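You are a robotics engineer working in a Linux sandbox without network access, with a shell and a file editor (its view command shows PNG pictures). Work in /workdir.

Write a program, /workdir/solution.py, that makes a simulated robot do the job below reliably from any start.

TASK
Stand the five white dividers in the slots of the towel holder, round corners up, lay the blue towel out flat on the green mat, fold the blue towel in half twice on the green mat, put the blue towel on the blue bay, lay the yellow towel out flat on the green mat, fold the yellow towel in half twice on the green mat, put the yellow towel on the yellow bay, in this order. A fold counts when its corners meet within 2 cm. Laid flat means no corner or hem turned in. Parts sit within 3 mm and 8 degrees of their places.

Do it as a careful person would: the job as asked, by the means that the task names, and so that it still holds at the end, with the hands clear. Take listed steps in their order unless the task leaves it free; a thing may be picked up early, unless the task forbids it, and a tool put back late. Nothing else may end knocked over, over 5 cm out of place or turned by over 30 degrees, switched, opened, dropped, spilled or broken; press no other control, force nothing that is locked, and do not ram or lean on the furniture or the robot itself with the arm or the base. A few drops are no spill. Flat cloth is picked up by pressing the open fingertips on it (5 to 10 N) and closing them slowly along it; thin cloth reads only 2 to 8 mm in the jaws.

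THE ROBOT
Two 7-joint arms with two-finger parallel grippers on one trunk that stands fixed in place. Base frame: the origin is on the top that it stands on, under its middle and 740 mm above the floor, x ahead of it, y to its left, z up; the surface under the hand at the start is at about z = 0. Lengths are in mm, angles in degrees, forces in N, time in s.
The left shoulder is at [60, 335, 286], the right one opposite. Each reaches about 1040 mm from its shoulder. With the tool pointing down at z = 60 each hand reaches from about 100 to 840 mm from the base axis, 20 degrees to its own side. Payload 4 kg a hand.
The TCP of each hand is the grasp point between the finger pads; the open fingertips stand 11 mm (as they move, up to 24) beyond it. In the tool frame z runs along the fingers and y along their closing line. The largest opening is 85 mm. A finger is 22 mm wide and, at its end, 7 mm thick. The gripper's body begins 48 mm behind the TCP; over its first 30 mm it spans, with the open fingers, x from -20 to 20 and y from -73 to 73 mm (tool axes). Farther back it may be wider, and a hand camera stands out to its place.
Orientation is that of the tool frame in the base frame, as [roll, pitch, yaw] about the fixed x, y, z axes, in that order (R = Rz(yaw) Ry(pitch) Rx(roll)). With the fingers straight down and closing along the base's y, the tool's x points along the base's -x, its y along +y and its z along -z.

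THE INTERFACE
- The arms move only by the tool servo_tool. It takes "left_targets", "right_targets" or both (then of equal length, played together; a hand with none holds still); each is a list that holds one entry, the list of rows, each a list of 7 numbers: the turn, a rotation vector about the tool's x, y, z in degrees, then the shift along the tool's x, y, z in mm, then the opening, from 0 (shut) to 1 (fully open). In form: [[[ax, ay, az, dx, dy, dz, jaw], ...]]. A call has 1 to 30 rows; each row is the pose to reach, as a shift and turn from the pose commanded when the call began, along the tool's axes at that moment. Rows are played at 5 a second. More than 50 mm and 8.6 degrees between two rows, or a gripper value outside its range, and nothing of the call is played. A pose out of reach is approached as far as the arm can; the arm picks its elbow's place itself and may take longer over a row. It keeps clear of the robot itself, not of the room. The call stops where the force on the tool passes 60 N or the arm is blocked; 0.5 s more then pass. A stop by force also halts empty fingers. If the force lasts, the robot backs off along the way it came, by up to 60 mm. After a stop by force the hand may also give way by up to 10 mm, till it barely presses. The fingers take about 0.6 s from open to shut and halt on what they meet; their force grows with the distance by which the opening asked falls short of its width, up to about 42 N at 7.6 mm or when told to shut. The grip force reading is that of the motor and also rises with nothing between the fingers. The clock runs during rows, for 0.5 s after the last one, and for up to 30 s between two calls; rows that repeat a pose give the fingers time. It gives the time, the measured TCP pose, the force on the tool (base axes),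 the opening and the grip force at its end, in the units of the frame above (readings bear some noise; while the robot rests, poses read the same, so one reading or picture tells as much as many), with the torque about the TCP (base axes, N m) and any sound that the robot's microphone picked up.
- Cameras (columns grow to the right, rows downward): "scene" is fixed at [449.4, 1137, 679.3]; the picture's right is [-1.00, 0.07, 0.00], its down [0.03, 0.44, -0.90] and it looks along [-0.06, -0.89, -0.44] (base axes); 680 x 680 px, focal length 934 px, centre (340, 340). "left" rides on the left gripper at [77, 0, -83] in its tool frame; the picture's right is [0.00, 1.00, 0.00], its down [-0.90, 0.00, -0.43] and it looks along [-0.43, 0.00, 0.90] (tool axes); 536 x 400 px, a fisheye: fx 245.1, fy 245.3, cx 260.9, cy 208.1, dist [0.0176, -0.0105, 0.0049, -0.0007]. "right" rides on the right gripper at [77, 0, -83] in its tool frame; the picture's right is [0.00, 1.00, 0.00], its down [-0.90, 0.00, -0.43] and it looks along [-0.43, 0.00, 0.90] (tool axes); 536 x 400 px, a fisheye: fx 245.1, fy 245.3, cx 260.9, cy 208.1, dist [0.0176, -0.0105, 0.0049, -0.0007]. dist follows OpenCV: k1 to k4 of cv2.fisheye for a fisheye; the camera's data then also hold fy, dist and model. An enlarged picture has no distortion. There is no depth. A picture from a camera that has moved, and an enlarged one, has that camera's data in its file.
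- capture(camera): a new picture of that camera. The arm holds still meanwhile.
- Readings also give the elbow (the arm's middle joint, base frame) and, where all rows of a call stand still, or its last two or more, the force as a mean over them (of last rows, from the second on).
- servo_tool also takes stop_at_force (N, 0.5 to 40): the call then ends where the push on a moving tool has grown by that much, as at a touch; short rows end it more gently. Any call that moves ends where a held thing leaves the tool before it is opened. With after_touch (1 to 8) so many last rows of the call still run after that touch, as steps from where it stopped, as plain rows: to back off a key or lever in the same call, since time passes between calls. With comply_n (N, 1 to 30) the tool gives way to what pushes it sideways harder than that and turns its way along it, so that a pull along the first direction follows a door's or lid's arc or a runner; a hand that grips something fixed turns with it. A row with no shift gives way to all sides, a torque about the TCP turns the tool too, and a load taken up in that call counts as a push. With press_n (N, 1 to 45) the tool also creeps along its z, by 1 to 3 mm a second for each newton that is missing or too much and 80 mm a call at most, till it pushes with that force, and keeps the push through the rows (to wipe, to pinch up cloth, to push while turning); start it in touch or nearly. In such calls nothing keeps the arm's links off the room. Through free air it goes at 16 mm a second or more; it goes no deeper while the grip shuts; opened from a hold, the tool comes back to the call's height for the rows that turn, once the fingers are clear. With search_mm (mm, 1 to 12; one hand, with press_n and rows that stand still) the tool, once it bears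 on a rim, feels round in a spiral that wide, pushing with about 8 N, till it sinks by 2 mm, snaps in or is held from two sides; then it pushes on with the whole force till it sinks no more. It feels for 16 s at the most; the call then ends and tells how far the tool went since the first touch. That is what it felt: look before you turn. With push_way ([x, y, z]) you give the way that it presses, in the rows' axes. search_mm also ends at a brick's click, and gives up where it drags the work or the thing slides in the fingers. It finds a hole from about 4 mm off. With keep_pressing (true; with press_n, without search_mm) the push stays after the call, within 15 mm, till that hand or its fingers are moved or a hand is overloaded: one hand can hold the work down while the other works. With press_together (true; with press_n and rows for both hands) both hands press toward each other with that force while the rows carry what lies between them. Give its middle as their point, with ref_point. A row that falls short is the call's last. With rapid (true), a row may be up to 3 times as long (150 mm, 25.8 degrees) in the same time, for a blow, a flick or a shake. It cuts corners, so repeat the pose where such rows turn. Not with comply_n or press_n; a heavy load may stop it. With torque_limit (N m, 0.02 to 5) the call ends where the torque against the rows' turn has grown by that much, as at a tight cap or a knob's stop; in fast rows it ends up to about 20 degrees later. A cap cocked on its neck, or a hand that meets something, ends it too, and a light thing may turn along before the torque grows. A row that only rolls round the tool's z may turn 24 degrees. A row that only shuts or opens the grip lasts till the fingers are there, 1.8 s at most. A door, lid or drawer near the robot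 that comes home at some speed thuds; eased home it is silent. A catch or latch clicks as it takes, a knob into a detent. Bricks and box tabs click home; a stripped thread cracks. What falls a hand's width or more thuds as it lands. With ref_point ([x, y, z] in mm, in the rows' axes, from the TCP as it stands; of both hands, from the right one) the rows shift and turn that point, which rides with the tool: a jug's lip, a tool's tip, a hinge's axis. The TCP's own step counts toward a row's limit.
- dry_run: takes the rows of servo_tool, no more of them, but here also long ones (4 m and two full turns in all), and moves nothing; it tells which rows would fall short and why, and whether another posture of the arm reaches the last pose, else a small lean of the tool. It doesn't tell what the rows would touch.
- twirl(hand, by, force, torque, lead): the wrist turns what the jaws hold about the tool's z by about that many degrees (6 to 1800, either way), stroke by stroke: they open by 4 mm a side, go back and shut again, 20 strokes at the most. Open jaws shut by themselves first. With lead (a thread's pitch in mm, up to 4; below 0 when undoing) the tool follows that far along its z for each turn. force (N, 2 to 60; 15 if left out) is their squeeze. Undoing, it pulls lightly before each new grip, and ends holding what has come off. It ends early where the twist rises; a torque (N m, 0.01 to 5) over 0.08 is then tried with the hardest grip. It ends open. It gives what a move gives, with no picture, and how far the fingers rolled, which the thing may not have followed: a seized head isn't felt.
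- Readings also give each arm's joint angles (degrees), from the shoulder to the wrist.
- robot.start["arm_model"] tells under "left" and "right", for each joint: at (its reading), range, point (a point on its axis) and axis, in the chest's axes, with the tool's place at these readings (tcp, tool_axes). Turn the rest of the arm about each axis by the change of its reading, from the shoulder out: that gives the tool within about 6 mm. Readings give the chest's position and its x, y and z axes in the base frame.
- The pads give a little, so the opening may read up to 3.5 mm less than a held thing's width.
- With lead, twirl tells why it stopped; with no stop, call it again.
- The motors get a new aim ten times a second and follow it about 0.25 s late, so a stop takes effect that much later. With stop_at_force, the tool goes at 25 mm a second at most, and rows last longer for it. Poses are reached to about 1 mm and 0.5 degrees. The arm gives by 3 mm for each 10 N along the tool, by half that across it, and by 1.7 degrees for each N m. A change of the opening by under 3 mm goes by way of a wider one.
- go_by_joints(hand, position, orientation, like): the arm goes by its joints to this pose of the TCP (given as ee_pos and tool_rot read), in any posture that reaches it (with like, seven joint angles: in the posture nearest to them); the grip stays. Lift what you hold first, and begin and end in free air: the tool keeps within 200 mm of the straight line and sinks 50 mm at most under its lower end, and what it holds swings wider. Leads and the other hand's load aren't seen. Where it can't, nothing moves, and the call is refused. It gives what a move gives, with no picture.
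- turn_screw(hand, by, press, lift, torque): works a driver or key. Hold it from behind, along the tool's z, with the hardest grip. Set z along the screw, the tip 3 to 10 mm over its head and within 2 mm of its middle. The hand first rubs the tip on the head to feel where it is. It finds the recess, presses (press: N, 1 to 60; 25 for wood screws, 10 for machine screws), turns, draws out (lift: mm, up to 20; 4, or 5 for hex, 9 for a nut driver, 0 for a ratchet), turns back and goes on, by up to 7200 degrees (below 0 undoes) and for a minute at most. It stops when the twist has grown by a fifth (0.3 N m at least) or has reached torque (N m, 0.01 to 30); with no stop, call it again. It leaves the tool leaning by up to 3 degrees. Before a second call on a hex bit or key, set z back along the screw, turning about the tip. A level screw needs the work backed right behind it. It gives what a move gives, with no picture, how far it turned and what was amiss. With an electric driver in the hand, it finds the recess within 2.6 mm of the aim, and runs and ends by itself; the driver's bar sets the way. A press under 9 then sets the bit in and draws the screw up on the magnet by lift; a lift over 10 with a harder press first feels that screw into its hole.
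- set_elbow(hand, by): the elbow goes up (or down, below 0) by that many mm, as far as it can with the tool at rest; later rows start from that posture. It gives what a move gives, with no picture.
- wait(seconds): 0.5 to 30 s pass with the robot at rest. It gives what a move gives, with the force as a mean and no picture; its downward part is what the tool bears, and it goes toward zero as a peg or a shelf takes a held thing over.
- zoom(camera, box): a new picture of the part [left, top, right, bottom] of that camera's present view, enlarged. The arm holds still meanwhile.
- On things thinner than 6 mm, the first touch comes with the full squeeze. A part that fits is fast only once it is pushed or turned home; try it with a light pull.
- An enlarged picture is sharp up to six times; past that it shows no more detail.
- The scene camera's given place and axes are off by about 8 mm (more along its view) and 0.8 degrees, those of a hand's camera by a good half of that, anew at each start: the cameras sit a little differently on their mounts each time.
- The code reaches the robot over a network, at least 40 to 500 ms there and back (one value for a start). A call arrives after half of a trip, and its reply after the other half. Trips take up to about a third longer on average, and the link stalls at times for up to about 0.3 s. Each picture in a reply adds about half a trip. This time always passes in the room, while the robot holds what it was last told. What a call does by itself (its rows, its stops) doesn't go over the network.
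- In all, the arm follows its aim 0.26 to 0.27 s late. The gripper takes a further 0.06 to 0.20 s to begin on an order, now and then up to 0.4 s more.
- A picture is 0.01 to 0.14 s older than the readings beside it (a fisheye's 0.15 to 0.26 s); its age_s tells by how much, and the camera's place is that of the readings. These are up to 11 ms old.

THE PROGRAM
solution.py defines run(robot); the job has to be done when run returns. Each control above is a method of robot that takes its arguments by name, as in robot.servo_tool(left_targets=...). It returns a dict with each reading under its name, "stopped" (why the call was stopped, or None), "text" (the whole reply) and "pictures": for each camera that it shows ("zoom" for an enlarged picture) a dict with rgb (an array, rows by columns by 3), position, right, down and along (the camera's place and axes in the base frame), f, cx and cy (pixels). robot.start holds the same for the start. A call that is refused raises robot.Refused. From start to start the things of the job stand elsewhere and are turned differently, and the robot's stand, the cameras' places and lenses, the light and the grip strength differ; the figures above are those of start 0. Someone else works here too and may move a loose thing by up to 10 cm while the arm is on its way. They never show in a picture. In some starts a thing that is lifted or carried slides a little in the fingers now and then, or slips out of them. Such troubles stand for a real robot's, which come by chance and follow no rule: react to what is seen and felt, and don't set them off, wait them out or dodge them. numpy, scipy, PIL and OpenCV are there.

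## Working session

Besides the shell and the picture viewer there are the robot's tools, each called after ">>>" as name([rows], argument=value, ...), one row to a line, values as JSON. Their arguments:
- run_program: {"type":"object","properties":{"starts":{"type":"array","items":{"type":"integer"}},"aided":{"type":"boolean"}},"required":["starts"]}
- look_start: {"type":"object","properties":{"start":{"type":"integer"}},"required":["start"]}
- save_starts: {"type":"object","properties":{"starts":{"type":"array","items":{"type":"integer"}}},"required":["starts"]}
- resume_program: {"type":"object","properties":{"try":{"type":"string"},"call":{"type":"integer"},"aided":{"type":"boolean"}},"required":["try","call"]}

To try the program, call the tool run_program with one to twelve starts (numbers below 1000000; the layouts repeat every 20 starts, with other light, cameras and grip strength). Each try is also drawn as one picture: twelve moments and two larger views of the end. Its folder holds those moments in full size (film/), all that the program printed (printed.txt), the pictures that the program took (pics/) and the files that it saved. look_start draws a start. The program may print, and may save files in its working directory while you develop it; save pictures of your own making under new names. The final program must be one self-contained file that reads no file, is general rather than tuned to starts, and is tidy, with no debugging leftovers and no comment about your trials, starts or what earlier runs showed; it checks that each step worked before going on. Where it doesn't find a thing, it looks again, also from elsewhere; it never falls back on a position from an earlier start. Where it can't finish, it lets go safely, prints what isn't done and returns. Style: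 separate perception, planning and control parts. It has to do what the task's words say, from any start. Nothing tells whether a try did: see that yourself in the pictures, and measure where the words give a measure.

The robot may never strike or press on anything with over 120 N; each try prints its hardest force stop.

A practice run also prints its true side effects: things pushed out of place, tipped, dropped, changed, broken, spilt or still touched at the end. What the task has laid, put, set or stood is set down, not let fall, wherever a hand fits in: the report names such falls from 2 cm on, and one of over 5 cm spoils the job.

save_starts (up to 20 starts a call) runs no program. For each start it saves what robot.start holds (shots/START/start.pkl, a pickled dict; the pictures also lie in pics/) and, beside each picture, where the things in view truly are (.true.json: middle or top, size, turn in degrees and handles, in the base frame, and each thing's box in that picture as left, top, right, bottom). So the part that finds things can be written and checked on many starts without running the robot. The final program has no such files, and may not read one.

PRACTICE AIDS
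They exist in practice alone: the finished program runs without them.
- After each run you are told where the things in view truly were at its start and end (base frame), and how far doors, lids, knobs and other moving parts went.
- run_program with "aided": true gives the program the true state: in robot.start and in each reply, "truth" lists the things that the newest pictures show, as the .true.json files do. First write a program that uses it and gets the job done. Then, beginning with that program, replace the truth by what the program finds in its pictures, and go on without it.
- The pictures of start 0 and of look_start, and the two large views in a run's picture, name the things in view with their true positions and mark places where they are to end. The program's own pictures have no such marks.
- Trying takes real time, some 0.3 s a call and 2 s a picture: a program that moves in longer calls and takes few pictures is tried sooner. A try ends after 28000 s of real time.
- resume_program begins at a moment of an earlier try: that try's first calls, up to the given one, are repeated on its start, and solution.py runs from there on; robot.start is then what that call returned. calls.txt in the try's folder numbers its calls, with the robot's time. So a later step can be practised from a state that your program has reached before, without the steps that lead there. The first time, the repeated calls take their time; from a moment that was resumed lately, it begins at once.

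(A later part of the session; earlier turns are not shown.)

```bash
cd /workdir && cat dev/o_g.py; cat dev/x_grip.py; python3 dev/o_g.py 096; python3 dev/fd.py 096 q
```

```text
import glob,collections,sys
G=collections.defaultdict(list)
for d in glob.glob(f'/workdir/runs/{sys.argv[1]}_*'):
    for l in open(d+'/log.txt'):
        p=l.split()
        if len(p)>2 and p[2]=='GRIP': G[(('stiff','soft')[int(p[4])],float(p[5]),float(p[6]))].append(f"{p[3][0]}{p[7]}>{p[10]},{p[11]}")
for k in sorted(G): print(k[0],int(k[1]),int(k[2]),*sorted(G[k]))

def _peek(self, hand):
    arms = self.arms
    if hand == "left":
        arms.robot.zoom(camera="left", box=[100, 60, 420, 380])
    else:
        bay = self.table.holder.child(*BAYS[self.colour])
        arms.look_from("right", bay.world([-80.0, -45.0]), 270.0, bay.angle - 280, 23.0)
Towel.peek = _peek

def _grip_trial(t, cloth, rng):
    arms = t.arms; quad = cloth.quad(t.work.angle)
    far = Frame(quad[1:3].mean(axis=0), heading(quad[2] - quad[1]) - 90)
    holds, goals, P = {}, {}, {}
    press = float(rng.choice([6, 10]))
    for hand, near in (("left", 3), ("right", 0)):
        side = SIDE[hand]
        holds[hand] = hold_on(hand, quad_corner(quad, near), 45.0 * side)
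        goals[hand] = hold_on(hand, far.child(BEYOND[hand], side * FOLD_WIDTH / 2 - FOLD_SHIFT, -135 * side), holds[hand].yaw + 90 * side)
        P[hand] = Pinch(1, float(rng.choice([28, 34, 40, 46, 52, 58, 64])), press, 5.0, 1.0)
    stiff, soft = HANDS[::1 if length(_corners("blue")[0][:, :2] - quad[3]).argmin() % 2 == 0 else -1]
    P[soft].depth = float(rng.choice([d for d in (31, 37, 42, 47) if d + P[stiff].depth <= 101]))
    paths = together({h: pinch_path(holds[h], P[h]) for h in HANDS})
    arms.travel({h: altered(q, rise=40) for h, q in paths[0].items()}, height=130.0)
    arms.move(paths[:2], step=12.0); arms.move(paths, press_n=press)
    out = {h: [] for h in HANDS}; idx = {}
    def note():
        q = {h: arms.pose(h) for h in HANDS}
        arms.robot.zoom(camera="scene", box=[0, 0, 680, 680]); c = _corners("blue")[0]
        for h in HANDS:
            loc = (c - q[h][XYZ]) @ tool_axes(q[h]); i = idx.setdefault(h, int(length(loc).argmin()))
            out[h] += [round(24 - loc[i, 2]), round(loc[i, 0]), arms.opening(h)]
    note()
    ends = {h: laying_path(goals[h], P[h].depth, 1) for h in HANDS}
    arms.move(together({h: arc(arms.pose(h), end[0]) for h, end in ends.items()}))
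    note()
    for h in HANDS: print("GRIP", h, idx[h] % 2, P[h].depth, press, *out[h])
    t._trail_flat()
def _custom_run(robot):
    arms = Arms(robot); table = Table(arms); rng = np.random.default_rng(int(abs(robot.start["left_ee_pos"][0]) * 10))
    t = Towel(arms, table, "blue"); k = 0
    while k < 7 and len(_LOG) < 215:
        try:
            cloth = t._survey()
            if cloth.is_neat(0, t.work.angle) and off_board(cloth.points, table.holder).min() > 36: _grip_trial(t, cloth, rng); k += 1; t.tugs = 0
            else: t._spread(cloth)
        except Setback as e: print("blue towel:", e); t._let_go()
    try:
        t.finish()
        if len(_LOG) < 330: Towel(arms, table, "yellow").finish()
    except Setback as e: print("Stopping", e)
    arms.rest(*HANDS)
soft 31 6 l-1>-1,1 l-1>-1,1 l0>0,-1 l6>7,1 r11>11,-1 r2>1,-2 r2>1,0 r2>2,-2 r2>2,-3 r2>2,1 r2>2,1 r2>3,1 r2>3,2
soft 31 10 l0>0,1 l0>0,1 l2>0,-2 l2>2,1 l2>3,1 l5>6,3 r2>2,1 r2>2,2 r2>3,1
soft 37 6 l-1>0,2 l0>-1,2 l0>1,1 l10>10,4 l8>8,2 r2>3,1 r2>3,2
soft 37 10 l-1>0,2 l0>1,2 l0>1,3 l2>1,3 l2>2,1 l9>9,2 r2>2,-3 r2>2,1 r2>2,3 r2>3,0 r2>3,2 r2>3,2 r2>3,2 r4>4,0
soft 42 6 l-1>0,2 l0>0,1 l0>1,1 l10>11,-1 l1>3,3 l5>5,1 r2>2,0 r2>2,1
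soft 42 10 l-1>1,3 l1>1,2 l1>2,3 l2>2,2 l3>2,1 l3>4,2 l6>7,3 l8>9,1 r1>2,1 r1>3,2 r1>3,2 r2>3,1 r2>3,1 r2>3,3
soft 47 6 l0>0,1 l1>1,2 l2>2,2 l3>3,-2 r0>1,1
soft 47 10 l1>1,1 l1>1,3 l3>4,2 r2>3,0 r2>3,3
stiff 28 6 l-2>-100,-73 l2>2,-1 l3>4,1 r4>4,0 r5>5,1
stiff 28 10 l3>3,0 r11>11,-1 r5>5,1
stiff 34 6 l10>9,-2 l2>3,1 r15>15,0
stiff 34 10 l-1>-1,2 l5>5,0 l5>6,0 r12>13,-1 r15>15,-5 r1>2,1 r2>3,1
stiff 40 6 l14>13,-2 l15>16,0 r15>15,-4 r2>1,-4 r3>3,1 r4>5,1
stiff 40 10 l0>0,-2 l14>14,-2 l4>5,0 r19>18,0 r2>1,-2 r3>3,-1 r3>4,3
stiff 46 6 l13>14,-1 l14>14,-2 l6>8,1 r2>3,3 r3>3,1 r4>5,0 r5>5,-1
stiff 46 10 l14>14,-3 l14>15,-5 l6>6,2 l6>7,3 l7>9,2 l7>9,3 r22>21,-1 r2>3,1 r3>3,2 r4>4,2
stiff 52 6 l0>0,2 l6>6,0 l8>9,4 l9>9,2 r2>3,2 r2>3,2 r7>8,0
stiff 52 10 l11>12,-7 l15>15,-5 l16>16,-5 l5>6,0 l7>7,-1 r2>2,1 r2>3,1 r3>4,3
stiff 58 6 r2>3,0 r2>3,2 r3>4,2
stiff 58 10 l7>7,2 r1>4,2 r2>2,3 r2>3,2 r3>3,3 r4>5,3
stiff 64 6 r2>2,2 r2>3,2
stiff 64 10 r9>11,0
== {'STACK_PINCH': (4, 62, 12, 22, 6, 3.8)}
   0 half 7 mean 3,-4 5,-11 sd 3,2 5,2
   0 quarter 7 mean 5,-4 2,-9 4,4 sd 3,2 4,1 3,2
   0 bay 7 mean 0,-13 0,-11 2,1 sd 4,8 4,7 4,9
   spreads [11, 14, 15, 19, 20, 24, 28]
== {'STACK_PINCH': (4, 62, 14, 16, 6, 3.0)}
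   0 half 11 mean 4,-4 5,-9 sd 3,2 6,3
   0 quarter 11 mean 5,-5 1,-11 3,4 sd 3,2 6,4 3,5
   0 bay 11 mean 5,-11 2,-10 2,1 sd 5,3 9,4 7,6
   spreads [11, 14, 14, 15, 15, 16, 16, 16, 18, 28, 29]
== {'STACK_PINCH': (4, 62, 9, 18, 6, 3.3)}
   0 half 4 mean 28,29 -6,-26 sd 46,57 13,20
   0 quarter 3 mean 1,-4 -10,-11 -5,1 sd 3,2 7,0 2,0
   0 bay 3 mean 3,-12 -8,-9 -7,-3 sd 1,4 4,3 2,2
   spreads [14, 15, 17]
```

```bash
cd /workdir && cp -r src dev/src_v29 && cat src/d_control.py && sed -n 1,322p src/e_job.py
```

```text
# ---------------------------------------------------------------------------------------------
# Control
# ---------------------------------------------------------------------------------------------

class Arms:
    """The two arms with their grippers and cameras."""

    def __init__(self, robot):
        self.robot = robot
        self.reading = robot.start
        self.jaw = {hand: min(OPEN, self.opening(hand)) for hand in HANDS}
        self.lens = {hand: robot.start["pictures"][hand] for hand in HANDS}
        self.mount = {}
        for hand, lens in self.lens.items():
            q = self.pose(hand)
            camera = np.column_stack([lens["right"], lens["down"], lens["along"]])
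            self.mount[hand] = Mount(tool_axes(q).T @ (lens["position"] - q[XYZ]),
                                     tool_axes(q).T @ camera)

    def pose(self, hand):
        tcp = np.array(self.reading[f"{hand}_ee_pos"], float)
        axes = Rotation.from_euler("xyz", self.reading[f"{hand}_tool_rot"], degrees=True)
        wrist = self.reading[f"{hand}_joint angles"][6]
        yaw_near = heading(tcp - SHOULDER[hand]) + SIDE[hand] * (180.0 - wrist)
        return pose_from_axes(tcp, axes.as_matrix(), yaw_near, self.jaw[hand])

    def opening(self, hand):
        return self.reading[f"{hand}_opening"]

    def holds(self, hand):
        return self.jaw[hand] == 0 and self.opening(hand) > 0.9

    def move(self, waypoints, step=45.0, insist=True, **options):
        """Go through the waypoints; True if a stop asked for with stop_at_force ended the move."""
        origin = {hand: self.pose(hand) for hand in HANDS if any(hand in w for w in waypoints)}
        rows = rows_through(origin, waypoints, step) if origin else []
        rows = rows_through(origin, [{h: within_reach(h, q) for h, q in row.items()}
                                     for row in rows], 49.0)
        for first in range(0, len(rows), 30):
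            batch = rows[first:first + 30]
            targets = {f"{hand}_targets": [[self._row(origin[hand], row[hand]) for row in batch]]
                       for hand in origin}
            try:
                self.reading = self.robot.servo_tool(**targets, **options)
            except self.robot.Refused as refusal:
                raise Setback(str(refusal)) from refusal
            origin = batch[-1]
            self.jaw.update({hand: q[JAW] for hand, q in origin.items()})
            stopped = self.reading["stopped"]
            if stopped and "stop_at_force" in options and "force" in stopped:
                return True
            if stopped:
                raise Setback(stopped)
        slack = 30.0 if "press_n" in options else 15.0
        for hand, goal in origin.items():
            if length(self.pose(hand)[XYZ] - goal[XYZ]) > slack:
                if not insist:
                    raise Setback(f"the {hand} hand fell short of its goal")
                self.go(hand, goal, step=8.0, insist=False, stop_at_force=10.0)
        return False

    def go(self, hand, *poses, **options):
        return self.move([{hand: q} for q in poses], **options)

    def travel(self, goals, height=TRAVEL_Z, **options):
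        """Go to the goals, over whatever stands on the table."""
        paths = {}
        for hand, goal in goals.items():
            here = self.pose(hand)
            if self._twisted(hand) and here[Z] > TRAVEL_Z and not self.holds(hand):
                self._untwist(hand, here)
            paths[hand] = [altered(here, rise=max(0.0, height - here[Z])),
                           altered(goal, rise=max(0.0, height - goal[Z])), goal]
        self.move(together(paths), **options)

    def squeeze(self, hand, jaw=0.0):
        """Order an opening at once, without easing toward it."""
        self.jaw[hand] = jaw
        self.go(hand, *[self.pose(hand)] * 2)

    def settle(self, hand, goal):
        """Take out what a long move has left of its error."""
        for _ in range(2):
            if np.abs(self.pose(hand)[XYZ] - goal[XYZ]).max() > 0.7:
                self.go(hand, goal, goal)

    def rest(self, *hands):
        away = [h for h in hands if length(self.pose(h)[XYZ] - rest_pose(h)[XYZ]) > 20]
        with suppress(Setback):
            self.travel({hand: rest_pose(hand) for hand in away})
            away = []
        for hand in hands:
            if hand in away or self._twisted(hand):
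                self._untwist(hand, rest_pose(hand))

    def look(self, hand, spread=35.0):
        """A view of what lies straight below the hand's camera, about `spread` degrees each way."""
        self.reading = self.robot.wait(seconds=0.5)
        q, lens, mount = self.pose(hand), self.lens[hand], self.mount[hand]
        below = -(tool_axes(q) @ mount.axes)[2]
        off_axis = np.arctan2(length(below[:2]), below[2])
        middle = [lens["cx"], lens["cy"]] + lens["f"] * off_axis * unit(below[:2])
        size = np.array(lens["rgb"].shape[1::-1])
        half = min(lens["f"] * np.radians(spread), size.min() / 2)
        middle = np.clip(middle, half, size - half)
        box = [int(round(edge)) for edge in (*(middle - half), *(middle + half))]
        return View(self.robot.zoom(camera=hand, box=box)["pictures"]["zoom"], q, mount)

    def look_from(self, hand, xy, height, yaw=None, spread=35.0):
        yaw = 135.0 * SIDE[hand] if yaw is None else yaw
        jaw, clear = (0.0, TRAVEL_Z) if self.holds(hand) else (OPEN, 130.0)
        self.travel({hand: overhead_pose(self.mount[hand], xy, height, yaw, jaw=jaw)}, height=clear)
        return self.look(hand, spread)

    def _twisted(self, hand):
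        return abs(self.reading[f"{hand}_joint angles"][2]) > 30

    def _untwist(self, hand, goal):
        """Go to a pose by the joints, ending with the elbow straight over the arm."""
        joints = self.reading[f"{hand}_joint angles"]
        azimuth = heading(goal[XYZ] - SHOULDER[hand])
        wrist = 180.0 - SIDE[hand] * (goal[YAW] - azimuth)
        like = [-SIDE[hand] * azimuth, 20.0, 0.0, np.clip(joints[3], 60.0, 120.0), 0.0, 70.0, wrist]
        orientation = Rotation.from_matrix(tool_axes(goal)).as_euler("xyz", degrees=True)
        with suppress(self.robot.Refused):
            self.reading = self.robot.go_by_joints(
                hand=hand, position=goal[XYZ].tolist(), orientation=orientation.tolist(),
                like=[float(angle) for angle in like])

    @staticmethod
    def _row(origin, q):
        back = tool_axes(origin).T
        turn = Rotation.from_matrix(back @ tool_axes(q)).as_rotvec(degrees=True)
        shift = back @ (q[XYZ] - origin[XYZ])
        return [float(v) for v in (*turn, *shift, np.clip(q[JAW] / OPEN, 0.0, 1.0))]


# ---------------------------------------------------------------------------------------------
# The job
# ---------------------------------------------------------------------------------------------

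def lookouts(hand):
    """Places to look down from, on this hand's side of the table first."""
    return [np.array([x, y * SIDE[hand]]) for x, y in ((440.0, 300.0), (380.0, 0.0),
                                                      (600.0, 380.0), (330.0, 420.0), (600.0, 0.0))]


class Table:
    """Where the mat and the holder are; finding the mat also calibrates the hand cameras."""

    def __init__(self, arms):
        self.arms = arms
        arms.travel({h: overhead_pose(arms.mount[h], lookouts(h)[0], 480.0, 90.0 * SIDE[h], 0.0)
                     for h in HANDS})
        found = find_mat([arms.look(hand, 40.0) for hand in HANDS])
        if not found:
            raise Setback("the green mat is not in view")
        self.mat, self.mat_size = found
        for hand, other in (HANDS, HANDS[::-1]):
            views = []
            for q in calibration_poses(hand, arms.mount[hand], self.mat):
                arms.move([{hand: q, other: rest_pose(other)}])
                views.append(arms.look(hand, 38.0))
            arms.mount[hand], self.mat, self.mat_size = calibrate(views, arms.mount[hand], *find_mat(views))
            arms.rest(hand)
        self.find_holder()

    def find_holder(self):
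        self.holder = self.search("right", find_holder, "towel holder")

    def holder_stayed(self, view):
        """Refresh the holder's place from a view; False if it is not about where it was."""
        before = self.holder
        self.holder = fit_holder(view, before) or before
        return self.holder is not before and length(self.holder.origin - before.origin) < 8

    def search(self, hand, finder, name):
        for place in lookouts(hand):
            found = finder(self.arms.look_from(hand, place, 450.0, 180.0 * SIDE[hand]))
            if found:
                return found
        raise Setback(f"the {name} is not in view")


class Dividers:
    """Moves the dividers from their stand into the holder's slots with the right hand."""
    hand = "right"

    def __init__(self, arms, table):
        self.arms, self.table = arms, table
        self.places, self.filled = [], []
        self.source = self.lost = None
        self.offset = self.rise = 0.0

    def fill(self, slot):
        """Stand a divider in a slot; one that has slipped may have landed there by itself."""
        for attempt in range(TRIES):
            try:
                divider = self._in_slot(slot) if attempt else None
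                proud = self._press_on(divider) if divider else None
                if proud is None:
                    self._take_next()
                elif proud < 2.5 and abs(self.table.holder.child(*slot).local(divider.origin)[1]) < 3.5:
                    self.filled.append(slot)
                    self.lost = None
                    return
                else:
                    self._take(divider, HOLDER_FLOOR)
                self._insert(slot)
            except Setback as setback:
                print(f"divider: {setback}")
                self._let_go()
        raise Setback("a divider could not be stood in its slot")

    def _take_next(self):
        """Take up the divider that has left the hand, else the next of the stand, else one that lies."""
        if self.lost:
            upright = self._sight(self.lost, STAND_FLOOR)
            seated = [self.table.holder.child(*slot) for slot in self.filled]
            if upright and all(length(upright.origin - other.origin) > 10 for other in seated):
                return self._take(upright, STAND_FLOOR)
            if len(self.places) > 1 and leans_on_neighbour(self._look_along(self.source, STAND_FLOOR), self.source):
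                return self._take_from_under()
            lying = self._sight_lying(self.hand, self.lost.origin)
            if lying and off_board(lying.origin, self.table.holder) < DIVIDER_HEIGHT:
                return self._take_lying(lying)
        upright = self._next_in_stand()
        if upright:
            return self._take(upright, STAND_FLOOR)
        for place in lookouts(self.hand):
            lying = self._sight_lying(self.hand, place)
            if lying:
                return self._take_lying(lying)
        raise Setback("no more dividers are in view")

    def _look_along(self, place, floor):
        self.arms.travel({self.hand: divider_pose(place.child(3.0, 0.0), floor + 72, DIVIDER_JAW)}, height=140.0)
        return self.arms.look(self.hand, 32.0)

    def _sight(self, guess, floor):
        """Look at a place from above and return the frame of the divider that stands there."""
        for _ in range(3):
            found = find_top_edge(self._look_along(guess, floor), guess, floor + DIVIDER_HEIGHT)
            if not found:
                return None
            along, across = np.abs(guess.local(found.origin))
            if along < 6 and across < 2.5 and abs(found.angle - guess.angle) < 2:
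                break
            guess = found
        return found

    def _next_in_stand(self):
        for _ in range(2):
            if not self.places:
                stand = self.table.search(self.hand, find_stand, "divider stand")
                self.places = [stand.child(0.0, STAND_PITCH * i) for i in range(-2, 3)]
            while self.places:
                found = self._sight(self.places[0], STAND_FLOOR)
                if found:
                    self.places = [found.child(0.0, STAND_PITCH * i) for i in range(len(self.places))]
                    self.source = found
                    return found
                self.places.pop(0)
        return None

    def _in_slot(self, slot):
        """The frame of the divider that stands in or on a slot, or None."""
        for _ in range(3):
            view = self._look_along(self.table.holder.child(*slot), HOLDER_FLOOR)
            if self.table.holder_stayed(view):
                return find_top_edge(view, self.table.holder.child(*slot), HOLDER_FLOOR + DIVIDER_HEIGHT)
            self.table.find_holder()
        raise Setback("the holder does not stay in its place")

    def _press_on(self, divider):
        """Press lightly on a divider in the holder: how far it stands proud, or None if nothing is there."""
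        arms = self.arms
        top = pose(divider.origin, HOLDER_FLOOR + DIVIDER_HEIGHT + tip_reach(0.0), divider.angle - 180, 0.0)
        arms.go(self.hand, altered(top, rise=18), step=15.0)
        touched = arms.go(self.hand, altered(top, rise=-5), step=3.0, stop_at_force=3.0)
        proud = arms.pose(self.hand)[Z] - top[Z]
        arms.go(self.hand, altered(top, rise=30, jaw=DIVIDER_JAW))
        print("seated", touched, proud)
        return proud if touched else None

    def _grip(self, above, grip):
        arms, hand = self.arms, self.hand
        arms.go(hand, above, step=20.0)
        if arms.go(hand, grip, step=5.0, stop_at_force=4.0):
            raise Setback("the fingers met something on their way down")
        arms.settle(hand, grip)
        arms.go(hand, *[altered(grip, jaw=0.0)] * 3)
        if not 2.0 < arms.opening(hand) < 9.0:
            arms.squeeze(hand, DIVIDER_JAW)
            self.lost = None
            raise Setback("no divider between the fingers")

    def _take(self, divider, floor):
        """Grip and lift a standing divider, noting how far off its middle it is held."""
        grip = divider_pose(divider, floor, DIVIDER_JAW)
        self._grip(altered(grip, rise=45), grip)
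        held = self.arms.pose(self.hand)
        self.offset, self.rise = divider.local(held[XY])[0], 0.0
        self.arms.go(self.hand, altered(held, rise=TRAVEL_Z - held[Z]), step=20.0)

    def _insert(self, slot):
        arms, hand, table = self.arms, self.hand, self.table
        for _ in range(4):
            arms.travel({hand: divider_pose(table.holder.child(*slot), TRAVEL_Z - DIVIDER_HELD, 0.0)}, step=35.0)
            if not table.holder_stayed(arms.look(hand, 36.0)):
                table.find_holder()
            elif self._lower(table.holder.child(*slot).child(self.offset, 0.0), HOLDER_FLOOR + self.rise):
                self._open(hand)
                return
        raise Setback("it does not go into its slot")

    def _lower(self, aim, floor):
        """Lower the held divider into a slot; False if it does not go in."""
        arms, hand = self.arms, self.hand
        above = divider_pose(aim, floor + 30, 0.0)
        if arms.go(hand, above, step=5.0, stop_at_force=6.0):
            return False
        arms.settle(hand, above)
        arms.go(hand, divider_pose(aim, floor - 5, 0.0), step=3.0, stop_at_force=5.0)
        print("seat", arms.pose(hand)[Z] - DIVIDER_HELD - floor)
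        return arms.pose(hand)[Z] - DIVIDER_HELD < floor + 4 or self._feel_in(aim, floor)

    def _feel_in(self, aim, floor):
        """Dip one corner into the slot, slide it to the slot's end, then lower the other corner."""
        arms, hand, tilt = self.arms, self.hand, 6.0
        clear = arms.pose(hand)[Z] - DIVIDER_HELD + 18
        arms.go(hand, divider_pose(aim, clear, 0.0), divider_pose(aim, clear, 0.0, tilt, -5.0), step=8.0)
        arms.go(hand, divider_pose(aim, floor - 8, 0.0, tilt, -5.0), step=3.0, stop_at_force=4.0)
        low = arms.pose(hand)[Z] - divider_pose(aim, 0.0, 0.0, tilt)[Z] + 2.5
        arms.go(hand, divider_pose(aim, low, 0.0, tilt, -5.0))
        touched = arms.go(hand, divider_pose(aim, low, 0.0, tilt, 7.0), step=0.6, stop_at_force=1.5)
        shift = (arms.pose(hand)[XY] - divider_pose(aim, 0.0, 0.0, tilt)[XY]) @ way(aim.angle) - 0.3
        print("feel", low, touched, shift)
        if touched:
            level = ((low, tilt), (low, 0.0), (low - 10, 0.0))
            arms.go(hand, *[divider_pose(aim, z, 0.0, angle, shift) for z, angle in level], step=2.0, stop_at_force=7.0)
        return touched

    def _open(self, hand):
        """Open a hand where it is and note that place for finding the divider again."""
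        here = self.arms.pose(hand)
        self.lost = Frame(here[XY], here[YAW] - 180 * SIDE[hand])
        self.arms.squeeze(hand, np.clip(self.arms.opening(hand) + 20, DIVIDER_JAW, OPEN))

    def _let_go(self):
        """Set down what a hand still holds: an upright divider in the stand, a flat one on the mat."""
        arms = self.arms
        for hand in HANDS:
            with suppress(Setback):
                if arms.holds(hand) and not all(map(arms.holds, HANDS)):
                    if arms.opening(hand) > DIVIDER_JAW:
                        self._lay_on_mat(hand, 180.0 * SIDE[hand])
                    else:
                        arms.travel({hand: divider_pose(self.source, TRAVEL_Z - DIVIDER_HELD, 0.0)}, step=35.0)
                        self._lower(self.source, STAND_FLOOR + self.rise)
            with suppress(Setback):
                if arms.jaw[hand] == 0:
                    self._open(hand)
        arms.rest("left")

    def _take_from_under(self):
        """Take the divider that a slipped one leans on, righting that one on the way."""
        arms, hand = self.arms, self.hand
        top = self._sight(self.source.child(0.0, STAND_PITCH + 10), STAND_FLOOR)
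        if not top:
            raise Setback("the divider that it leans on is not in view")
        above, grip, *away = righting_path(top, self.source)
        self._grip(above, grip)
        self.source, self.offset, self.rise = self.source.child(0.0, STAND_PITCH), 0.0, SHALLOW
        arms.go(hand, *away, step=5.0)

    def _sight_lying(self, hand, place):
        """Look round a place for a divider that lies flat, then at it from close by."""
        for height in (430.0, 270.0):
            found = find_lying(self.arms.look_from(hand, place, height, 180.0 * SIDE[hand]))
            if not found:
                return None
            place = found.origin
        print("lying", found.origin, found.z, found.angle, found.lean)
        return found

    def _grip_across(self, hand, plate, places):
        """Grip a lying divider by its long edges and lift it; returns the hand's yaw against it."""
        arms = self.arms
        yaw = yaw_for(hand, plate.origin, plate.angle, 180.0 * SIDE[hand])
        arms.travel({hand: plate_pose(plate, yaw, places[0], 90, OPEN)})
        for along in places:
            near = plate_pose(plate, yaw, along, 15, OPEN)
            if arms.go(hand, near, step=5.0, stop_at_force=4.0):
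                continue
            arms.settle(hand, near)
            arms.go(hand, plate_pose(plate, yaw, along, -10, OPEN), step=2.0, stop_at_force=2.5)
            gap = 15.5 - length(arms.pose(hand)[XYZ] - near[XYZ])
            if gap < 0:
                break
            arms.go(hand, near)
        else:
            self._drag_clear(hand, plate, yaw)
            raise Setback("there is no room for the fingers beside it")
        snug = plate_pose(plate, yaw, along, gap, DIVIDER_HEIGHT - 9)
        arms.go(hand, altered(snug, jaw=OPEN), snug, snug)
        print("across", gap, arms.opening(hand))
        if arms.opening(hand) < DIVIDER_HEIGHT - 6:
            raise Setback("the fingers missed its edges")
        arms.squeeze(hand)
        arms.go(hand, altered(snug, rise=TRAVEL_Z - 50 - snug[Z], jaw=0.0), step=15.0)
        return yaw - plate.angle

    def _drag_clear(self, hand, plate, yaw):
        """Draw a lying divider sideways under the fingertips, away from the nearest slot."""
        arms = self.arms
        slots = np.array([self.source.origin, *(self.table.holder.child(*slot).origin for slot in SLOTS)])
        side = max((-1, 1), key=lambda s: length(slots - plate.world([0.0, 45.0 * s])).min())
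        low = pose(plate.origin, plate.z + tip_reach(0.0) - 6, yaw, 0.0)
        arms.go(hand, altered(low, rise=30, jaw=OPEN), altered(low, rise=30), step=15.0)
        arms.go(hand, low, step=3.0, stop_at_force=3.0)
        here = arms.pose(hand)
        there = altered(here, 22.0 * side * plate.axes[1])
        arms.go(hand, here, here, there, step=2.0, press_n=5.0)
        arms.go(hand, altered(there, rise=40, jaw=DIVIDER_JAW))

    def _lay_on_mat(self, hand, yaw):
        arms = self.arms
        low = pose(self.table.mat.origin, tip_reach(DIVIDER_HEIGHT), yaw, 0.0)
        arms.travel({hand: altered(low, rise=30)}, height=TRAVEL_Z - 50, step=25.0)
        arms.go(hand, low, step=2.0, stop_at_force=5.0)
        self._open(hand)

    def _take_lying(self, plate):
        """Lay a divider on the mat, where the left hand takes it and holds its top edge out to the right."""
        arms, mat = self.arms, self.table.mat
        yaw = self._grip_across("right", plate, (0.0, -30.0, 30.0, -OFF_MIDDLE, OFF_MIDDLE)) + mat.angle + 180
        self._lay_on_mat("right", yaw_for("right", mat.origin, yaw, -180.0, 360.0))
        arms.rest("right")
        found = self._sight_lying("left", mat.origin)
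        if not found or abs(nearest_angle(found.angle - mat.angle, 180.0) - 180) > 45:
            raise Setback("it does not lie on the mat as it was laid")
        self._grip_across("left", Plate(found.origin, found.angle, DIVIDER_THICKNESS / 2), (-OFF_MIDDLE,))
        place = mat.child(50.0, -30.0)
        arms.travel({"left": handover_pose("left", place, 0.0),
                     "right": handover_pose("right", place, DIVIDER_JAW, 70.0)}, step=25.0)
        arms.settle("left", handover_pose("left", place, 0.0))
        if arms.go("right", handover_pose("right", place, DIVIDER_JAW), step=5.0, stop_at_force=4.0):
            raise Setback("the right hand's fingers met its edge")
        arms.squeeze("right")
        print("handover", arms.opening("right"), arms.reading["right_ft_force"])
        if not arms.holds("right"):
            raise Setback("the right hand missed it")
        self._open("left")
        arms.go("left", handover_pose("left", place, OPEN, 90.0), step=15.0)
        arms.rest("left")
        self.offset = self.rise = 0.0
```

```bash
cd /workdir && cat src/b_perception.py
```

```text
# ---------------------------------------------------------------------------------------------
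# Perception
# ---------------------------------------------------------------------------------------------

@dataclass
class Mount:
    """A hand camera's place and axes (right, down, along as columns) in its tool's frame."""
    place: np.ndarray
    axes: np.ndarray

    def corrected(self, error):
        turn = Rotation.from_rotvec(error[3:6], degrees=True).as_matrix()
        return Mount(self.place + error[:3], self.axes @ turn)


@dataclass
class Plan:
    """A picture redrawn to scale on a level plane; rows run along the frame's y."""
    rgb: np.ndarray
    seen: np.ndarray
    frame: Frame
    xs: np.ndarray
    ys: np.ndarray

    def world(self, pixels):
        step = self.xs[1] - self.xs[0]
        return self.frame.world(np.asarray(pixels) * step + [self.xs[0], self.ys[0]])

    def places(self):
        return self.frame.world(np.dstack(np.meshgrid(self.xs, self.ys)))


class View:
    """An undistorted picture of a hand camera, placed by the pose of its tool."""

    def __init__(self, picture, hand_pose, mount):
        self.rgb = without_cast(picture["rgb"].astype(np.float32))
        self.focal = picture["f"]
        self.centre = np.array([picture["cx"], picture["cy"]])
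        self.pose = hand_pose
        self.eye, self.axes = self.camera(mount)
        self.seen = self._beside_gripper()

    def camera(self, mount):
        tool = tool_axes(self.pose)
        return self.pose[XYZ] + tool @ mount.place, tool @ mount.axes

    def pixels(self, points):
        local = (points - self.eye) @ self.axes
        return self.centre + self.focal * local[..., :2] / np.maximum(local[..., 2:], 1.0)

    def on_level(self, pixels, z, mount=None):
        eye, axes = self.camera(mount) if mount else (self.eye, self.axes)
        rays = np.c_[(pixels - self.centre) / self.focal, np.ones(len(pixels))] @ axes.T
        return eye[:2] + rays[:, :2] * ((z - eye[2]) / rays[:, 2:])

    def plan(self, frame, half, z, step=1.0):
        xs, ys = (np.arange(-reach, reach + step / 2, step) for reach in half)
        places = frame.world(np.dstack(np.meshgrid(xs, ys)))
        where = self.pixels(np.dstack([places, np.full(places.shape[:2], z)])).astype(np.float32)
        seen = cv2.remap(self.seen, where, None, cv2.INTER_NEAREST) > 0
        return Plan(cv2.remap(self.rgb, where, None, cv2.INTER_LINEAR), seen, frame, xs, ys)

    def _beside_gripper(self):
        pad, tip = self.pose[JAW] / 2, tip_reach(self.pose[JAW])
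        finger = [(14, pad - 3, tip + 4), (14, pad + 12, tip + 4),
                  (16, pad - 3, tip - 42), (16, pad + 20, tip - 42)]
        links = [(21, pad - 2, tip - 40), (21, pad + 24, tip - 40), (23, 74, -90), (23, 0, -90)]
        palm = [(22, 0, -58), (22, 40, -58), (42, 0, -110), (42, 42, -110)]
        seen = np.zeros(self.rgb.shape[:2], np.uint8)
        seen[2:-2, 2:-2] = 1
        for part in (finger, links, palm):
            for side in (1, -1):
                points = np.array([(x * s, y * side, z) for x, y, z in part for s in (1, -1)])
                pixels = self.pixels(self.pose[XYZ] + points @ tool_axes(self.pose).T)
                cv2.fillConvexPoly(seen, cv2.convexHull(np.round(pixels).astype(np.int32)), 0)
        return seen


def chroma(rgb):
    """Red and blue against green, as logarithms, which shade leaves as they are."""
    logs = np.log(rgb + 2.0)
    return logs[..., 0] - logs[..., 1], logs[..., 2] - logs[..., 1]


def without_cast(rgb):
    """The picture with its colours scaled so that the table is grey."""
    small = cv2.resize(rgb, (96, 96), interpolation=cv2.INTER_AREA)
    red, blue = chroma(small)
    grey = (np.hypot(red - 0.06, blue + 0.06) < 0.17) & (small[..., 1] > 70)
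    if grey.mean() < 0.03:
        return rgb
    return rgb * np.exp([-np.median(red[grey]), 0, -np.median(blue[grey])]).astype(np.float32)


def has_colour(rgb, colour):
    red, blue = chroma(rgb)
    tests = {"green": (red < -0.2) & (blue < 0.0),
             "blue": (blue > 0.13) & (red < -0.12),
             "yellow": (blue < -0.55) & (red > -0.2) & (red < 0.02 - 0.35 * blue),
             "wood": (red > 0.07) & (blue < -0.12) & (blue > -0.5),
             "white": np.hypot(red, blue) < 0.22,
             "grey": np.hypot(red, blue) < 0.13}
    return tests[colour] & (rgb.max(axis=-1) > 20)


def colour_mask(picture, colour):
    return has_colour(cv2.GaussianBlur(picture.rgb, (0, 0), 1.0), colour) & (picture.seen > 0)


def outlines(mask, least_area):
    """The outer contours of a mask's patches in pixels, the largest first."""
    found = cv2.findContours(mask.astype(np.uint8), cv2.RETR_EXTERNAL, cv2.CHAIN_APPROX_NONE)[0]
    found = sorted(found, key=cv2.contourArea, reverse=True)
    return [c[:, 0].astype(np.float32) for c in found if cv2.contourArea(c) >= least_area]


def morphed(mask, operation, size):
    disc = cv2.getStructuringElement(cv2.MORPH_ELLIPSE, (size, size))
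    return cv2.morphologyEx(mask.astype(np.uint8), operation, disc) > 0


def bounding_box(points, angle_near=0.0):
    """The frame and the size of the smallest rectangle round the points."""
    middle, _, angle = cv2.minAreaRect(points.astype(np.float32))
    frame = Frame(np.array(middle), nearest_angle(angle, angle_near, 90.0))
    return frame, np.ptp(frame.local(points), axis=0)


def colour_border(view, inside, outside):
    """Where one colour meets another in a view, to a fraction of a pixel."""
    found = [np.zeros((0, 2))]
    steps = np.linspace(-4.0, 4.0, 17)
    for contour in outlines(colour_mask(view, inside), 500):
        along = unit(np.roll(contour, -4, axis=0) - np.roll(contour, 4, axis=0))
        outward = np.c_[-along[:, 1], along[:, 0]]
        where = (contour[:, None] + outward[:, None] * steps[:, None]).astype(np.float32)
        profile = cv2.remap(view.rgb, where, None, cv2.INTER_LINEAR)
        first, last = profile[:, :2].mean(axis=1), profile[:, -2:].mean(axis=1)
        change = first - last
        share = np.einsum("nkc,nc->nk", profile - last[:, None], change)
        share /= length(change)[:, None] ** 2 + 1e-6
        offset = (share[:, 1:] + share[:, :-1]).mean(axis=1) * 4.0 - 4.0
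        clean = has_colour(first, inside) & has_colour(last, outside)
        clean &= cv2.remap(view.seen, where, None, cv2.INTER_NEAREST).all(axis=1)
        found.append((contour + outward * offset[:, None])[clean][::3])
    return np.vstack(found)


def overview(view, z):
    return view.plan(Frame(view.eye[:2]), (460, 460), z, step=2.0)


def find_mat(views):
    """The mat's rough frame and size from the green in these views."""
    points = []
    for view in views:
        plan = overview(view, 0.0)
        points += [plan.world(c) for c in outlines(colour_mask(plan, "green"), 2500)[:1]]
    return bounding_box(np.vstack(points)) if points else None


def calibrate(views, mount, mat, size):
    """Fit a camera's mount together with the mat's frame and size to the mat's edges."""
    borders = [colour_border(view, "green", "grey") for view in views]
    if sum(len(border) > 60 for border in borders) < 3:
        raise Setback("too little of the mat's edge is in view")

    def misfit(x):
        frame, trial = Frame(x[6:8], x[8]), mount.corrected(x)
        edge = [box_distance(frame.local(view.on_level(border, 0.0, trial)), x[9:])
                for view, border in zip(views, borders)]
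        return np.concatenate(edge + [x[:3] / 20, x[3:6] / 3])

    x = np.r_[np.zeros(6), mat.origin, mat.angle, size]
    for scale in (8.0, 2.0, 0.5):
        fit = least_squares(misfit, x, loss="cauchy", f_scale=scale)
        x = fit.x
    if np.median(np.abs(fit.fun)) > 0.8:
        raise Setback("the views of the mat do not agree")
    return mount.corrected(x), Frame(x[6:8], x[8]), x[9:]


def find_holder(view):
    """The holder's frame, from a blue and a yellow patch that lie side by side in wood."""
    plan = overview(view, HOLDER_FLOOR)
    middles = {colour: [bounding_box(plan.world(c))[0].origin
                        for c in outlines(colour_mask(plan, colour), 2000)] for colour in BAYS}
    for blue in middles["blue"]:
        for yellow in middles["yellow"]:
            if abs(length(blue - yellow) - 2 * BAYS["blue"][1]) < 40:
                holder = fit_holder(view, Frame((blue + yellow) / 2, heading(blue - yellow) - 90))
                if holder:
                    return holder
    return None


def fit_holder(view, guess):
    """The holder's frame fitted to the edges of its painted bays, or None if they do not fit."""
    edges = {colour: view.on_level(colour_border(view, colour, "wood"), HOLDER_FLOOR)
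             for colour in BAYS}
    if sum(map(len, edges.values())) < 80:
        return None

    def in_bays(x):
        return np.vstack([Frame(x[:2], x[2]).local(edges[c]) - BAYS[c] for c in BAYS])

    x = np.r_[guess.origin, guess.angle]
    for scale in (10.0, 2.0, 0.5):
        fit = least_squares(lambda x: box_distance(in_bays(x), BAY_PAINT), x,
                            loss="cauchy", f_scale=scale)
        x = fit.x
    fitting = np.abs(fit.fun) < 1.5
    on_sides = (np.abs(in_bays(x)) - BAY_PAINT / 2).argmax(axis=1)[fitting]
    if fitting.mean() < 0.6 or np.bincount(on_sides, minlength=2).min() < 20:
        return None
    return Frame(x[:2], x[2])


def find_stand(view):
    """The frame of the black divider stand, with x along its slots and away from the robot."""
    plan = overview(view, 2 * STAND_FLOOR)
    smooth = cv2.GaussianBlur(plan.rgb, (0, 0), 1.0)
    bright = smooth.max(axis=2)
    table = np.percentile(bright[colour_mask(plan, "grey")], 70)
    dark = (bright < 0.55 * table) & (np.hypot(*chroma(smooth)) < 0.25) & plan.seen
    dark = morphed(morphed(dark, cv2.MORPH_OPEN, 3), cv2.MORPH_CLOSE, 21)
    for contour in outlines(dark, 4000):
        frame, size = bounding_box(plan.world(contour))
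        if size.min() > 120 and size.max() < 235:
            within = box_distance(frame.local(plan.places()), size) < -15
            slope_y, slope_x = np.gradient(bright)
            across = np.degrees(np.angle(((slope_x + 1j * slope_y)[within] ** 2).sum())) / 2
            return Frame(frame.origin, nearest_angle(across + 90, 0.0, 180.0))
    return None


def white_band(profile, ys, table):
    """The two sides of the white band nearest the middle of a colour profile, or None."""
    white = ndimage.gaussian_filter1d(profile[:, 2], 1.0)
    slope = np.gradient(white)
    bands = []
    for rise in find_peaks(slope, 0.02 * table)[0]:
        for fall in find_peaks(-slope, 0.02 * table)[0]:
            if not 4.0 < ys[fall] - ys[rise] < 20.0 or rise < 8 or fall > len(ys) - 9:
                continue
            inside = white[rise + 4:fall - 3].min()
            contrast = inside - max(white[rise - 8:rise - 3].mean(), white[fall + 4:fall + 9].mean())
            tint = np.hypot(*chroma(profile[rise + 4:fall - 3].mean(axis=0)))
            if inside > 0.62 * table and contrast > 0.1 * table and tint < 0.2:
                bands.append((ys[rise], ys[fall]))
    return min(bands, key=lambda band: abs(sum(band)), default=None)


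def find_top_edge(view, guess, z):
    """The frame of an upright divider near a guess, seen edge-on from above its +x end."""
    step = 0.25
    plan = view.plan(guess, (115, 27), z, step)
    white, table = plan.rgb[..., 2], np.median(view.rgb[..., 1])
    bands = {x: white_band(plan.rgb[:, np.abs(plan.xs - x) < 5].mean(axis=1), plan.ys, table)
             for x in range(-15, 60, 10)}
    stations = [x for x, band in bands.items() if band]
    if len(stations) < 6:
        return None
    middles = [np.mean(bands[x]) for x in stations]
    line = tuple(siegelslopes(middles, stations))
    if np.median(np.abs(np.polyval(line, stations) - middles)) > 0.6:
        return None
    rows = (np.polyval(line, plan.xs) - plan.ys[0]) / step
    along = ndimage.map_coordinates(ndimage.uniform_filter(white, (11, 1)),
                                    [rows, np.arange(len(rows))], order=1, mode="nearest")
    fall = -ndimage.gaussian_filter1d(along, 2.0, order=1)
    beyond = (plan.xs > 55) & plan.seen[len(plan.ys) // 2]
    darker = plan.xs[beyond & (along < 0.66 * np.median(along[np.abs(plan.xs - 35) < 20]))]
    if len(darker):
        beyond &= np.abs(plan.xs - darker[0]) < 5
    edge = guess.child(0.0, line[1], np.degrees(np.arctan(line[0])))
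    end = edge.world([plan.xs[(fall * beyond).argmax()], 0.0])
    end = view.on_level(view.pixels(np.array([[*end, z]])), z - DIVIDER_RADIUS)[0]
    return edge.child(edge.local(end)[0] - DIVIDER_LENGTH / 2, 0.0)


def leans_on_neighbour(view, place):
    """Whether a white face covers the black gap between a place in the stand and the next one."""
    plan = view.plan(place.child(30.0, STAND_PITCH / 2), (35, 8), DIVIDER_HEIGHT / 2)
    return np.mean(plan.rgb.min(axis=2) > 0.62 * np.median(view.rgb[..., 1])) > 0.7


@dataclass
class Plate(Frame):
    """The upper face of a lying divider, with y toward its round corners and the lean of its normal."""
    z: float = 0.0
    lean: tuple = (0.0, 0.0)


def fit_plate(view, pixels, guess):
    """A lying divider fitted to an outline in a view, or None if that has not its shape."""
    rays = np.c_[(pixels - view.centre) / view.focal, np.ones(len(pixels))] @ view.axes.T

    def misfit(x):
        axes = tool_axes(np.r_[x, 0.0])
        eye, along = (view.eye - x[XYZ]) @ axes, rays @ axes
        points = eye[:2] - along[:, :2] * eye[2] / along[:, 2:]
        radius = DIVIDER_RADIUS * (points[:, 1] > 0)
        beyond = np.abs(points) - (DIVIDER_LENGTH / 2, DIVIDER_HEIGHT / 2) + radius[:, None]
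        return np.r_[length(beyond.clip(0)) + beyond.max(axis=1).clip(None, 0) - radius, x[LEAN] / 30]

    fits = [least_squares(misfit, [*guess.origin, HOLDER_FLOOR, guess.angle + turn, *lean], loss="soft_l1")
            for turn in (0.0, 180.0) for lean in (10 * guess.axes[1], -10 * guess.axes[1])]
    fit = min(fits, key=lambda fit: fit.cost)
    if np.percentile(np.abs(fit.fun), 90) > 1.5 or not -15 < fit.x[Z] < 65 or length(fit.x[LEAN]) > 45:
        return None
    return Plate(fit.x[XY], fit.x[YAW], fit.x[Z], fit.x[LEAN])


def sharpest_edge(picture, contour, reach=7):
    """A contour's points moved sideways to where the picture darkens most on the way out."""
    along = unit(np.roll(contour, -4, axis=0) - np.roll(contour, 4, axis=0))
    outward, steps = np.c_[-along[:, 1], along[:, 0]], np.arange(-1.0, reach, 0.25)
    where = (contour[:, None] + outward[:, None] * steps[:, None]).astype(np.float32)
    fall = -ndimage.gaussian_filter1d(cv2.remap(picture, where, None, cv2.INTER_LINEAR), 2.0, order=1)
    return contour + outward * steps[fall.argmax(axis=1), None]


def find_lying(view):
    """A divider that lies on its face, from the even white patches that sharp edges enclose."""
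    plan = view.plan(Frame(view.eye[:2]), (0.7 * view.eye[2],) * 2, HOLDER_FLOOR)
    white = plan.rgb[..., 2]
    slope = ndimage.gaussian_gradient_magnitude(np.log(white + 2.0), 1.2)
    bright = colour_mask(plan, "white") & (white > 0.7 * np.median(white[colour_mask(plan, "grey")]))
    for sharpness in (0.008, 0.012, 0.018, 0.027):
        patches, _ = ndimage.label(morphed(bright & (slope < sharpness), cv2.MORPH_OPEN, 5))
        areas = np.bincount(patches.ravel()) / (DIVIDER_LENGTH * DIVIDER_HEIGHT)
        for label in np.flatnonzero((areas > 0.55) & (areas < 1.3)):
            points = plan.world(sharpest_edge(white, outlines(patches == label, 0)[0])[::3])
            guess = Frame(points.mean(axis=0), heading(np.linalg.eigh(np.cov(points.T))[1][:, 1]))
            plate = fit_plate(view, view.pixels(np.c_[points, np.full(len(points), HOLDER_FLOOR)]), guess)
            if plate:
                return plate
    return None


@dataclass
class Corner(Frame):
    """A tip of a towel's outline, facing inward; the less its doubt, the more like a true corner."""
    doubt: float = 0.0


class Cloth:
    """A towel's outline on the table: points 1 mm apart, counter-clockwise."""

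    def __init__(self, plan, contour):
        points = plan.world(contour)
        hidden = morphed(~plan.seen, cv2.MORPH_DILATE, 9)
        hidden[[0, -1]] = hidden[:, [0, -1]] = True
        hidden = hidden[contour[:, 1].astype(int), contour[:, 0].astype(int)]
        self.area = cv2.contourArea(points.astype(np.float32), oriented=True)
        if self.area < 0:
            points, hidden, self.area = points[::-1], hidden[::-1], -self.area
        points = ndimage.gaussian_filter1d(points, 1.2, axis=0, mode="wrap")
        run = np.r_[0.0, np.cumsum(length(np.diff(points, axis=0)))]
        even = np.arange(0.0, run[-1])
        self.points = np.c_[np.interp(even, run, points[:, 0]), np.interp(even, run, points[:, 1])]
        self.hidden = np.interp(even, run, hidden) > 0
        moments = cv2.moments(self.points.astype(np.float32))
        self.middle = np.array([moments["m10"], moments["m01"]]) / moments["m00"]

    def corners(self):
        """The outline's sharp outward points, the most corner-like first."""
        ahead = unit(np.roll(self.points, -12, axis=0) - self.points)
        behind = unit(self.points - np.roll(self.points, 12, axis=0))
        turn = np.degrees(np.angle((ahead @ [1, 1j]) / (behind @ [1, 1j] + 1e-9)))
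        peaks = (turn == ndimage.maximum_filter1d(turn, 31, mode="wrap")) & (turn > 35)
        peaks &= ~ndimage.maximum_filter1d(self.hidden, 61, mode="wrap")
        return sorted(map(self._corner, np.flatnonzero(peaks)), key=lambda c: c.doubt)

    def _corner(self, index):
        tip = self.points[index]
        sides, bends, gaps = [], [], []
        for sense in (1, -1):
            side = self.points.take(index + sense * np.arange(4, 42), axis=0, mode="wrap")
            direction = np.linalg.svd(side - side.mean(axis=0))[2][0]
            direction *= np.sign(direction @ (side[-1] - side[0]))
            normal = np.array([-direction[1], direction[0]])
            sides.append(heading(direction))
            bends.append(np.std(side @ normal))
            gaps.append(abs((tip - side.mean(axis=0)) @ normal))
        angle = (sides[1] - sides[0]) % 360
        doubt = abs(angle - 85) / 15 + max(bends) + max(gaps) / 3
        return Corner(tip, sides[0] + angle / 2, doubt)

    def rim(self, near, onward=0):
        """The outline's point so many mm on from a place, and the way into the cloth there."""
        index = length(self.points - near).argmin() + int(onward)
        before, here, after = self.points.take(index + np.array([-16, 0, 16]), axis=0, mode="wrap")
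        return Frame(here, heading(after - before) + 90)

    def quad(self, angle):
        """The outline's four outermost points: near right, far right, far left, near left."""
        frame, _ = bounding_box(self.points, angle)
        local = frame.local(self.points)
        return self.points[[(local @ d).argmax() for d in ((-1, -1), (1, -1), (1, 1), (-1, 1))]]

    def is_neat(self, folds, angle):
        """Whether this is the outline of the towel lying flat, or evenly folded so many times."""
        _, size = bounding_box(self.points, angle)
        quad = self.quad(angle)
        wanted = TOWEL_SIDE / np.array([(1, 1), (2, 1), (2, 2)][folds])
        diagonals = length(quad[:2] - quad[2:]) - length(wanted)
        excess, share = size - wanted, self.area / wanted.prod()
        print("neat", folds, excess, diagonals, share * 100)
        if folds:
            return excess.min() > -10 and excess.max() < 15 and diagonals.min() > -25 and share > 0.88
        return np.abs(excess).max() < 14 and diagonals.min() > -19 and share > 0.955


def find_cloth(view, colour, z, holder=None):
    """The largest patch of a towel's colour in a view, leaving out the holder if one is given."""
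    reach = min(400.0, view.eye[2])
    plan = view.plan(Frame(view.eye[:2]), (reach, reach), z)
    mask = colour_mask(plan, colour)
    if holder:
        mask &= off_board(plan.places(), holder) > 0
    found = outlines(morphed(mask, cv2.MORPH_OPEN, 3), 2500)
    return Cloth(plan, found[0]) if found else None


def twill_side(view, place):
    """Above 0 if the fine ribs of a flat towel's weave run toward the far right, below 0 if to the left."""
    grain = np.log(view.plan(place, (64, 64), LAYER, 0.5).rgb.mean(axis=2) + 2.0)
    window = np.hanning(len(grain))
    power = np.abs(np.fft.fft2((grain - grain.mean()) * np.outer(window, window))) ** 2
    along, across = np.meshgrid(*[np.fft.fftfreq(len(grain), 0.5)] * 2)
    fine = (np.minimum(abs(along), abs(across)) > 0.11) & (np.hypot(along, across) < 0.3)
    return np.log(power[fine & (along * across > 0)].max() / power[fine & (along * across < 0)].max())


def find_overhang(view, colour, holder):
    """Where to take hold of a towel that shows outside its bay, clear of the dividers; or None."""
    plan = overview(view, HOLDER_FLOOR + 2 * LAYER)
    places = holder.local(plan.places())
    cloth = morphed(colour_mask(plan, colour), cv2.MORPH_OPEN, 5)
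    outside = cloth & (box_distance(places - BAYS[colour], BAY_PAINT) > 18)
    if not outlines(outside, 60):
        return None
    for x, y, angle in SLOTS:
        cloth &= box_distance(Frame(np.array([x, y]), angle).local(places), (DIVIDER_LENGTH, 0)) > 20
    room = np.minimum(ndimage.distance_transform_edt(cloth), 20) - ndimage.distance_transform_edt(~outside) / 10
    return plan.world(np.unravel_index(room.argmax(), room.shape)[::-1])
```

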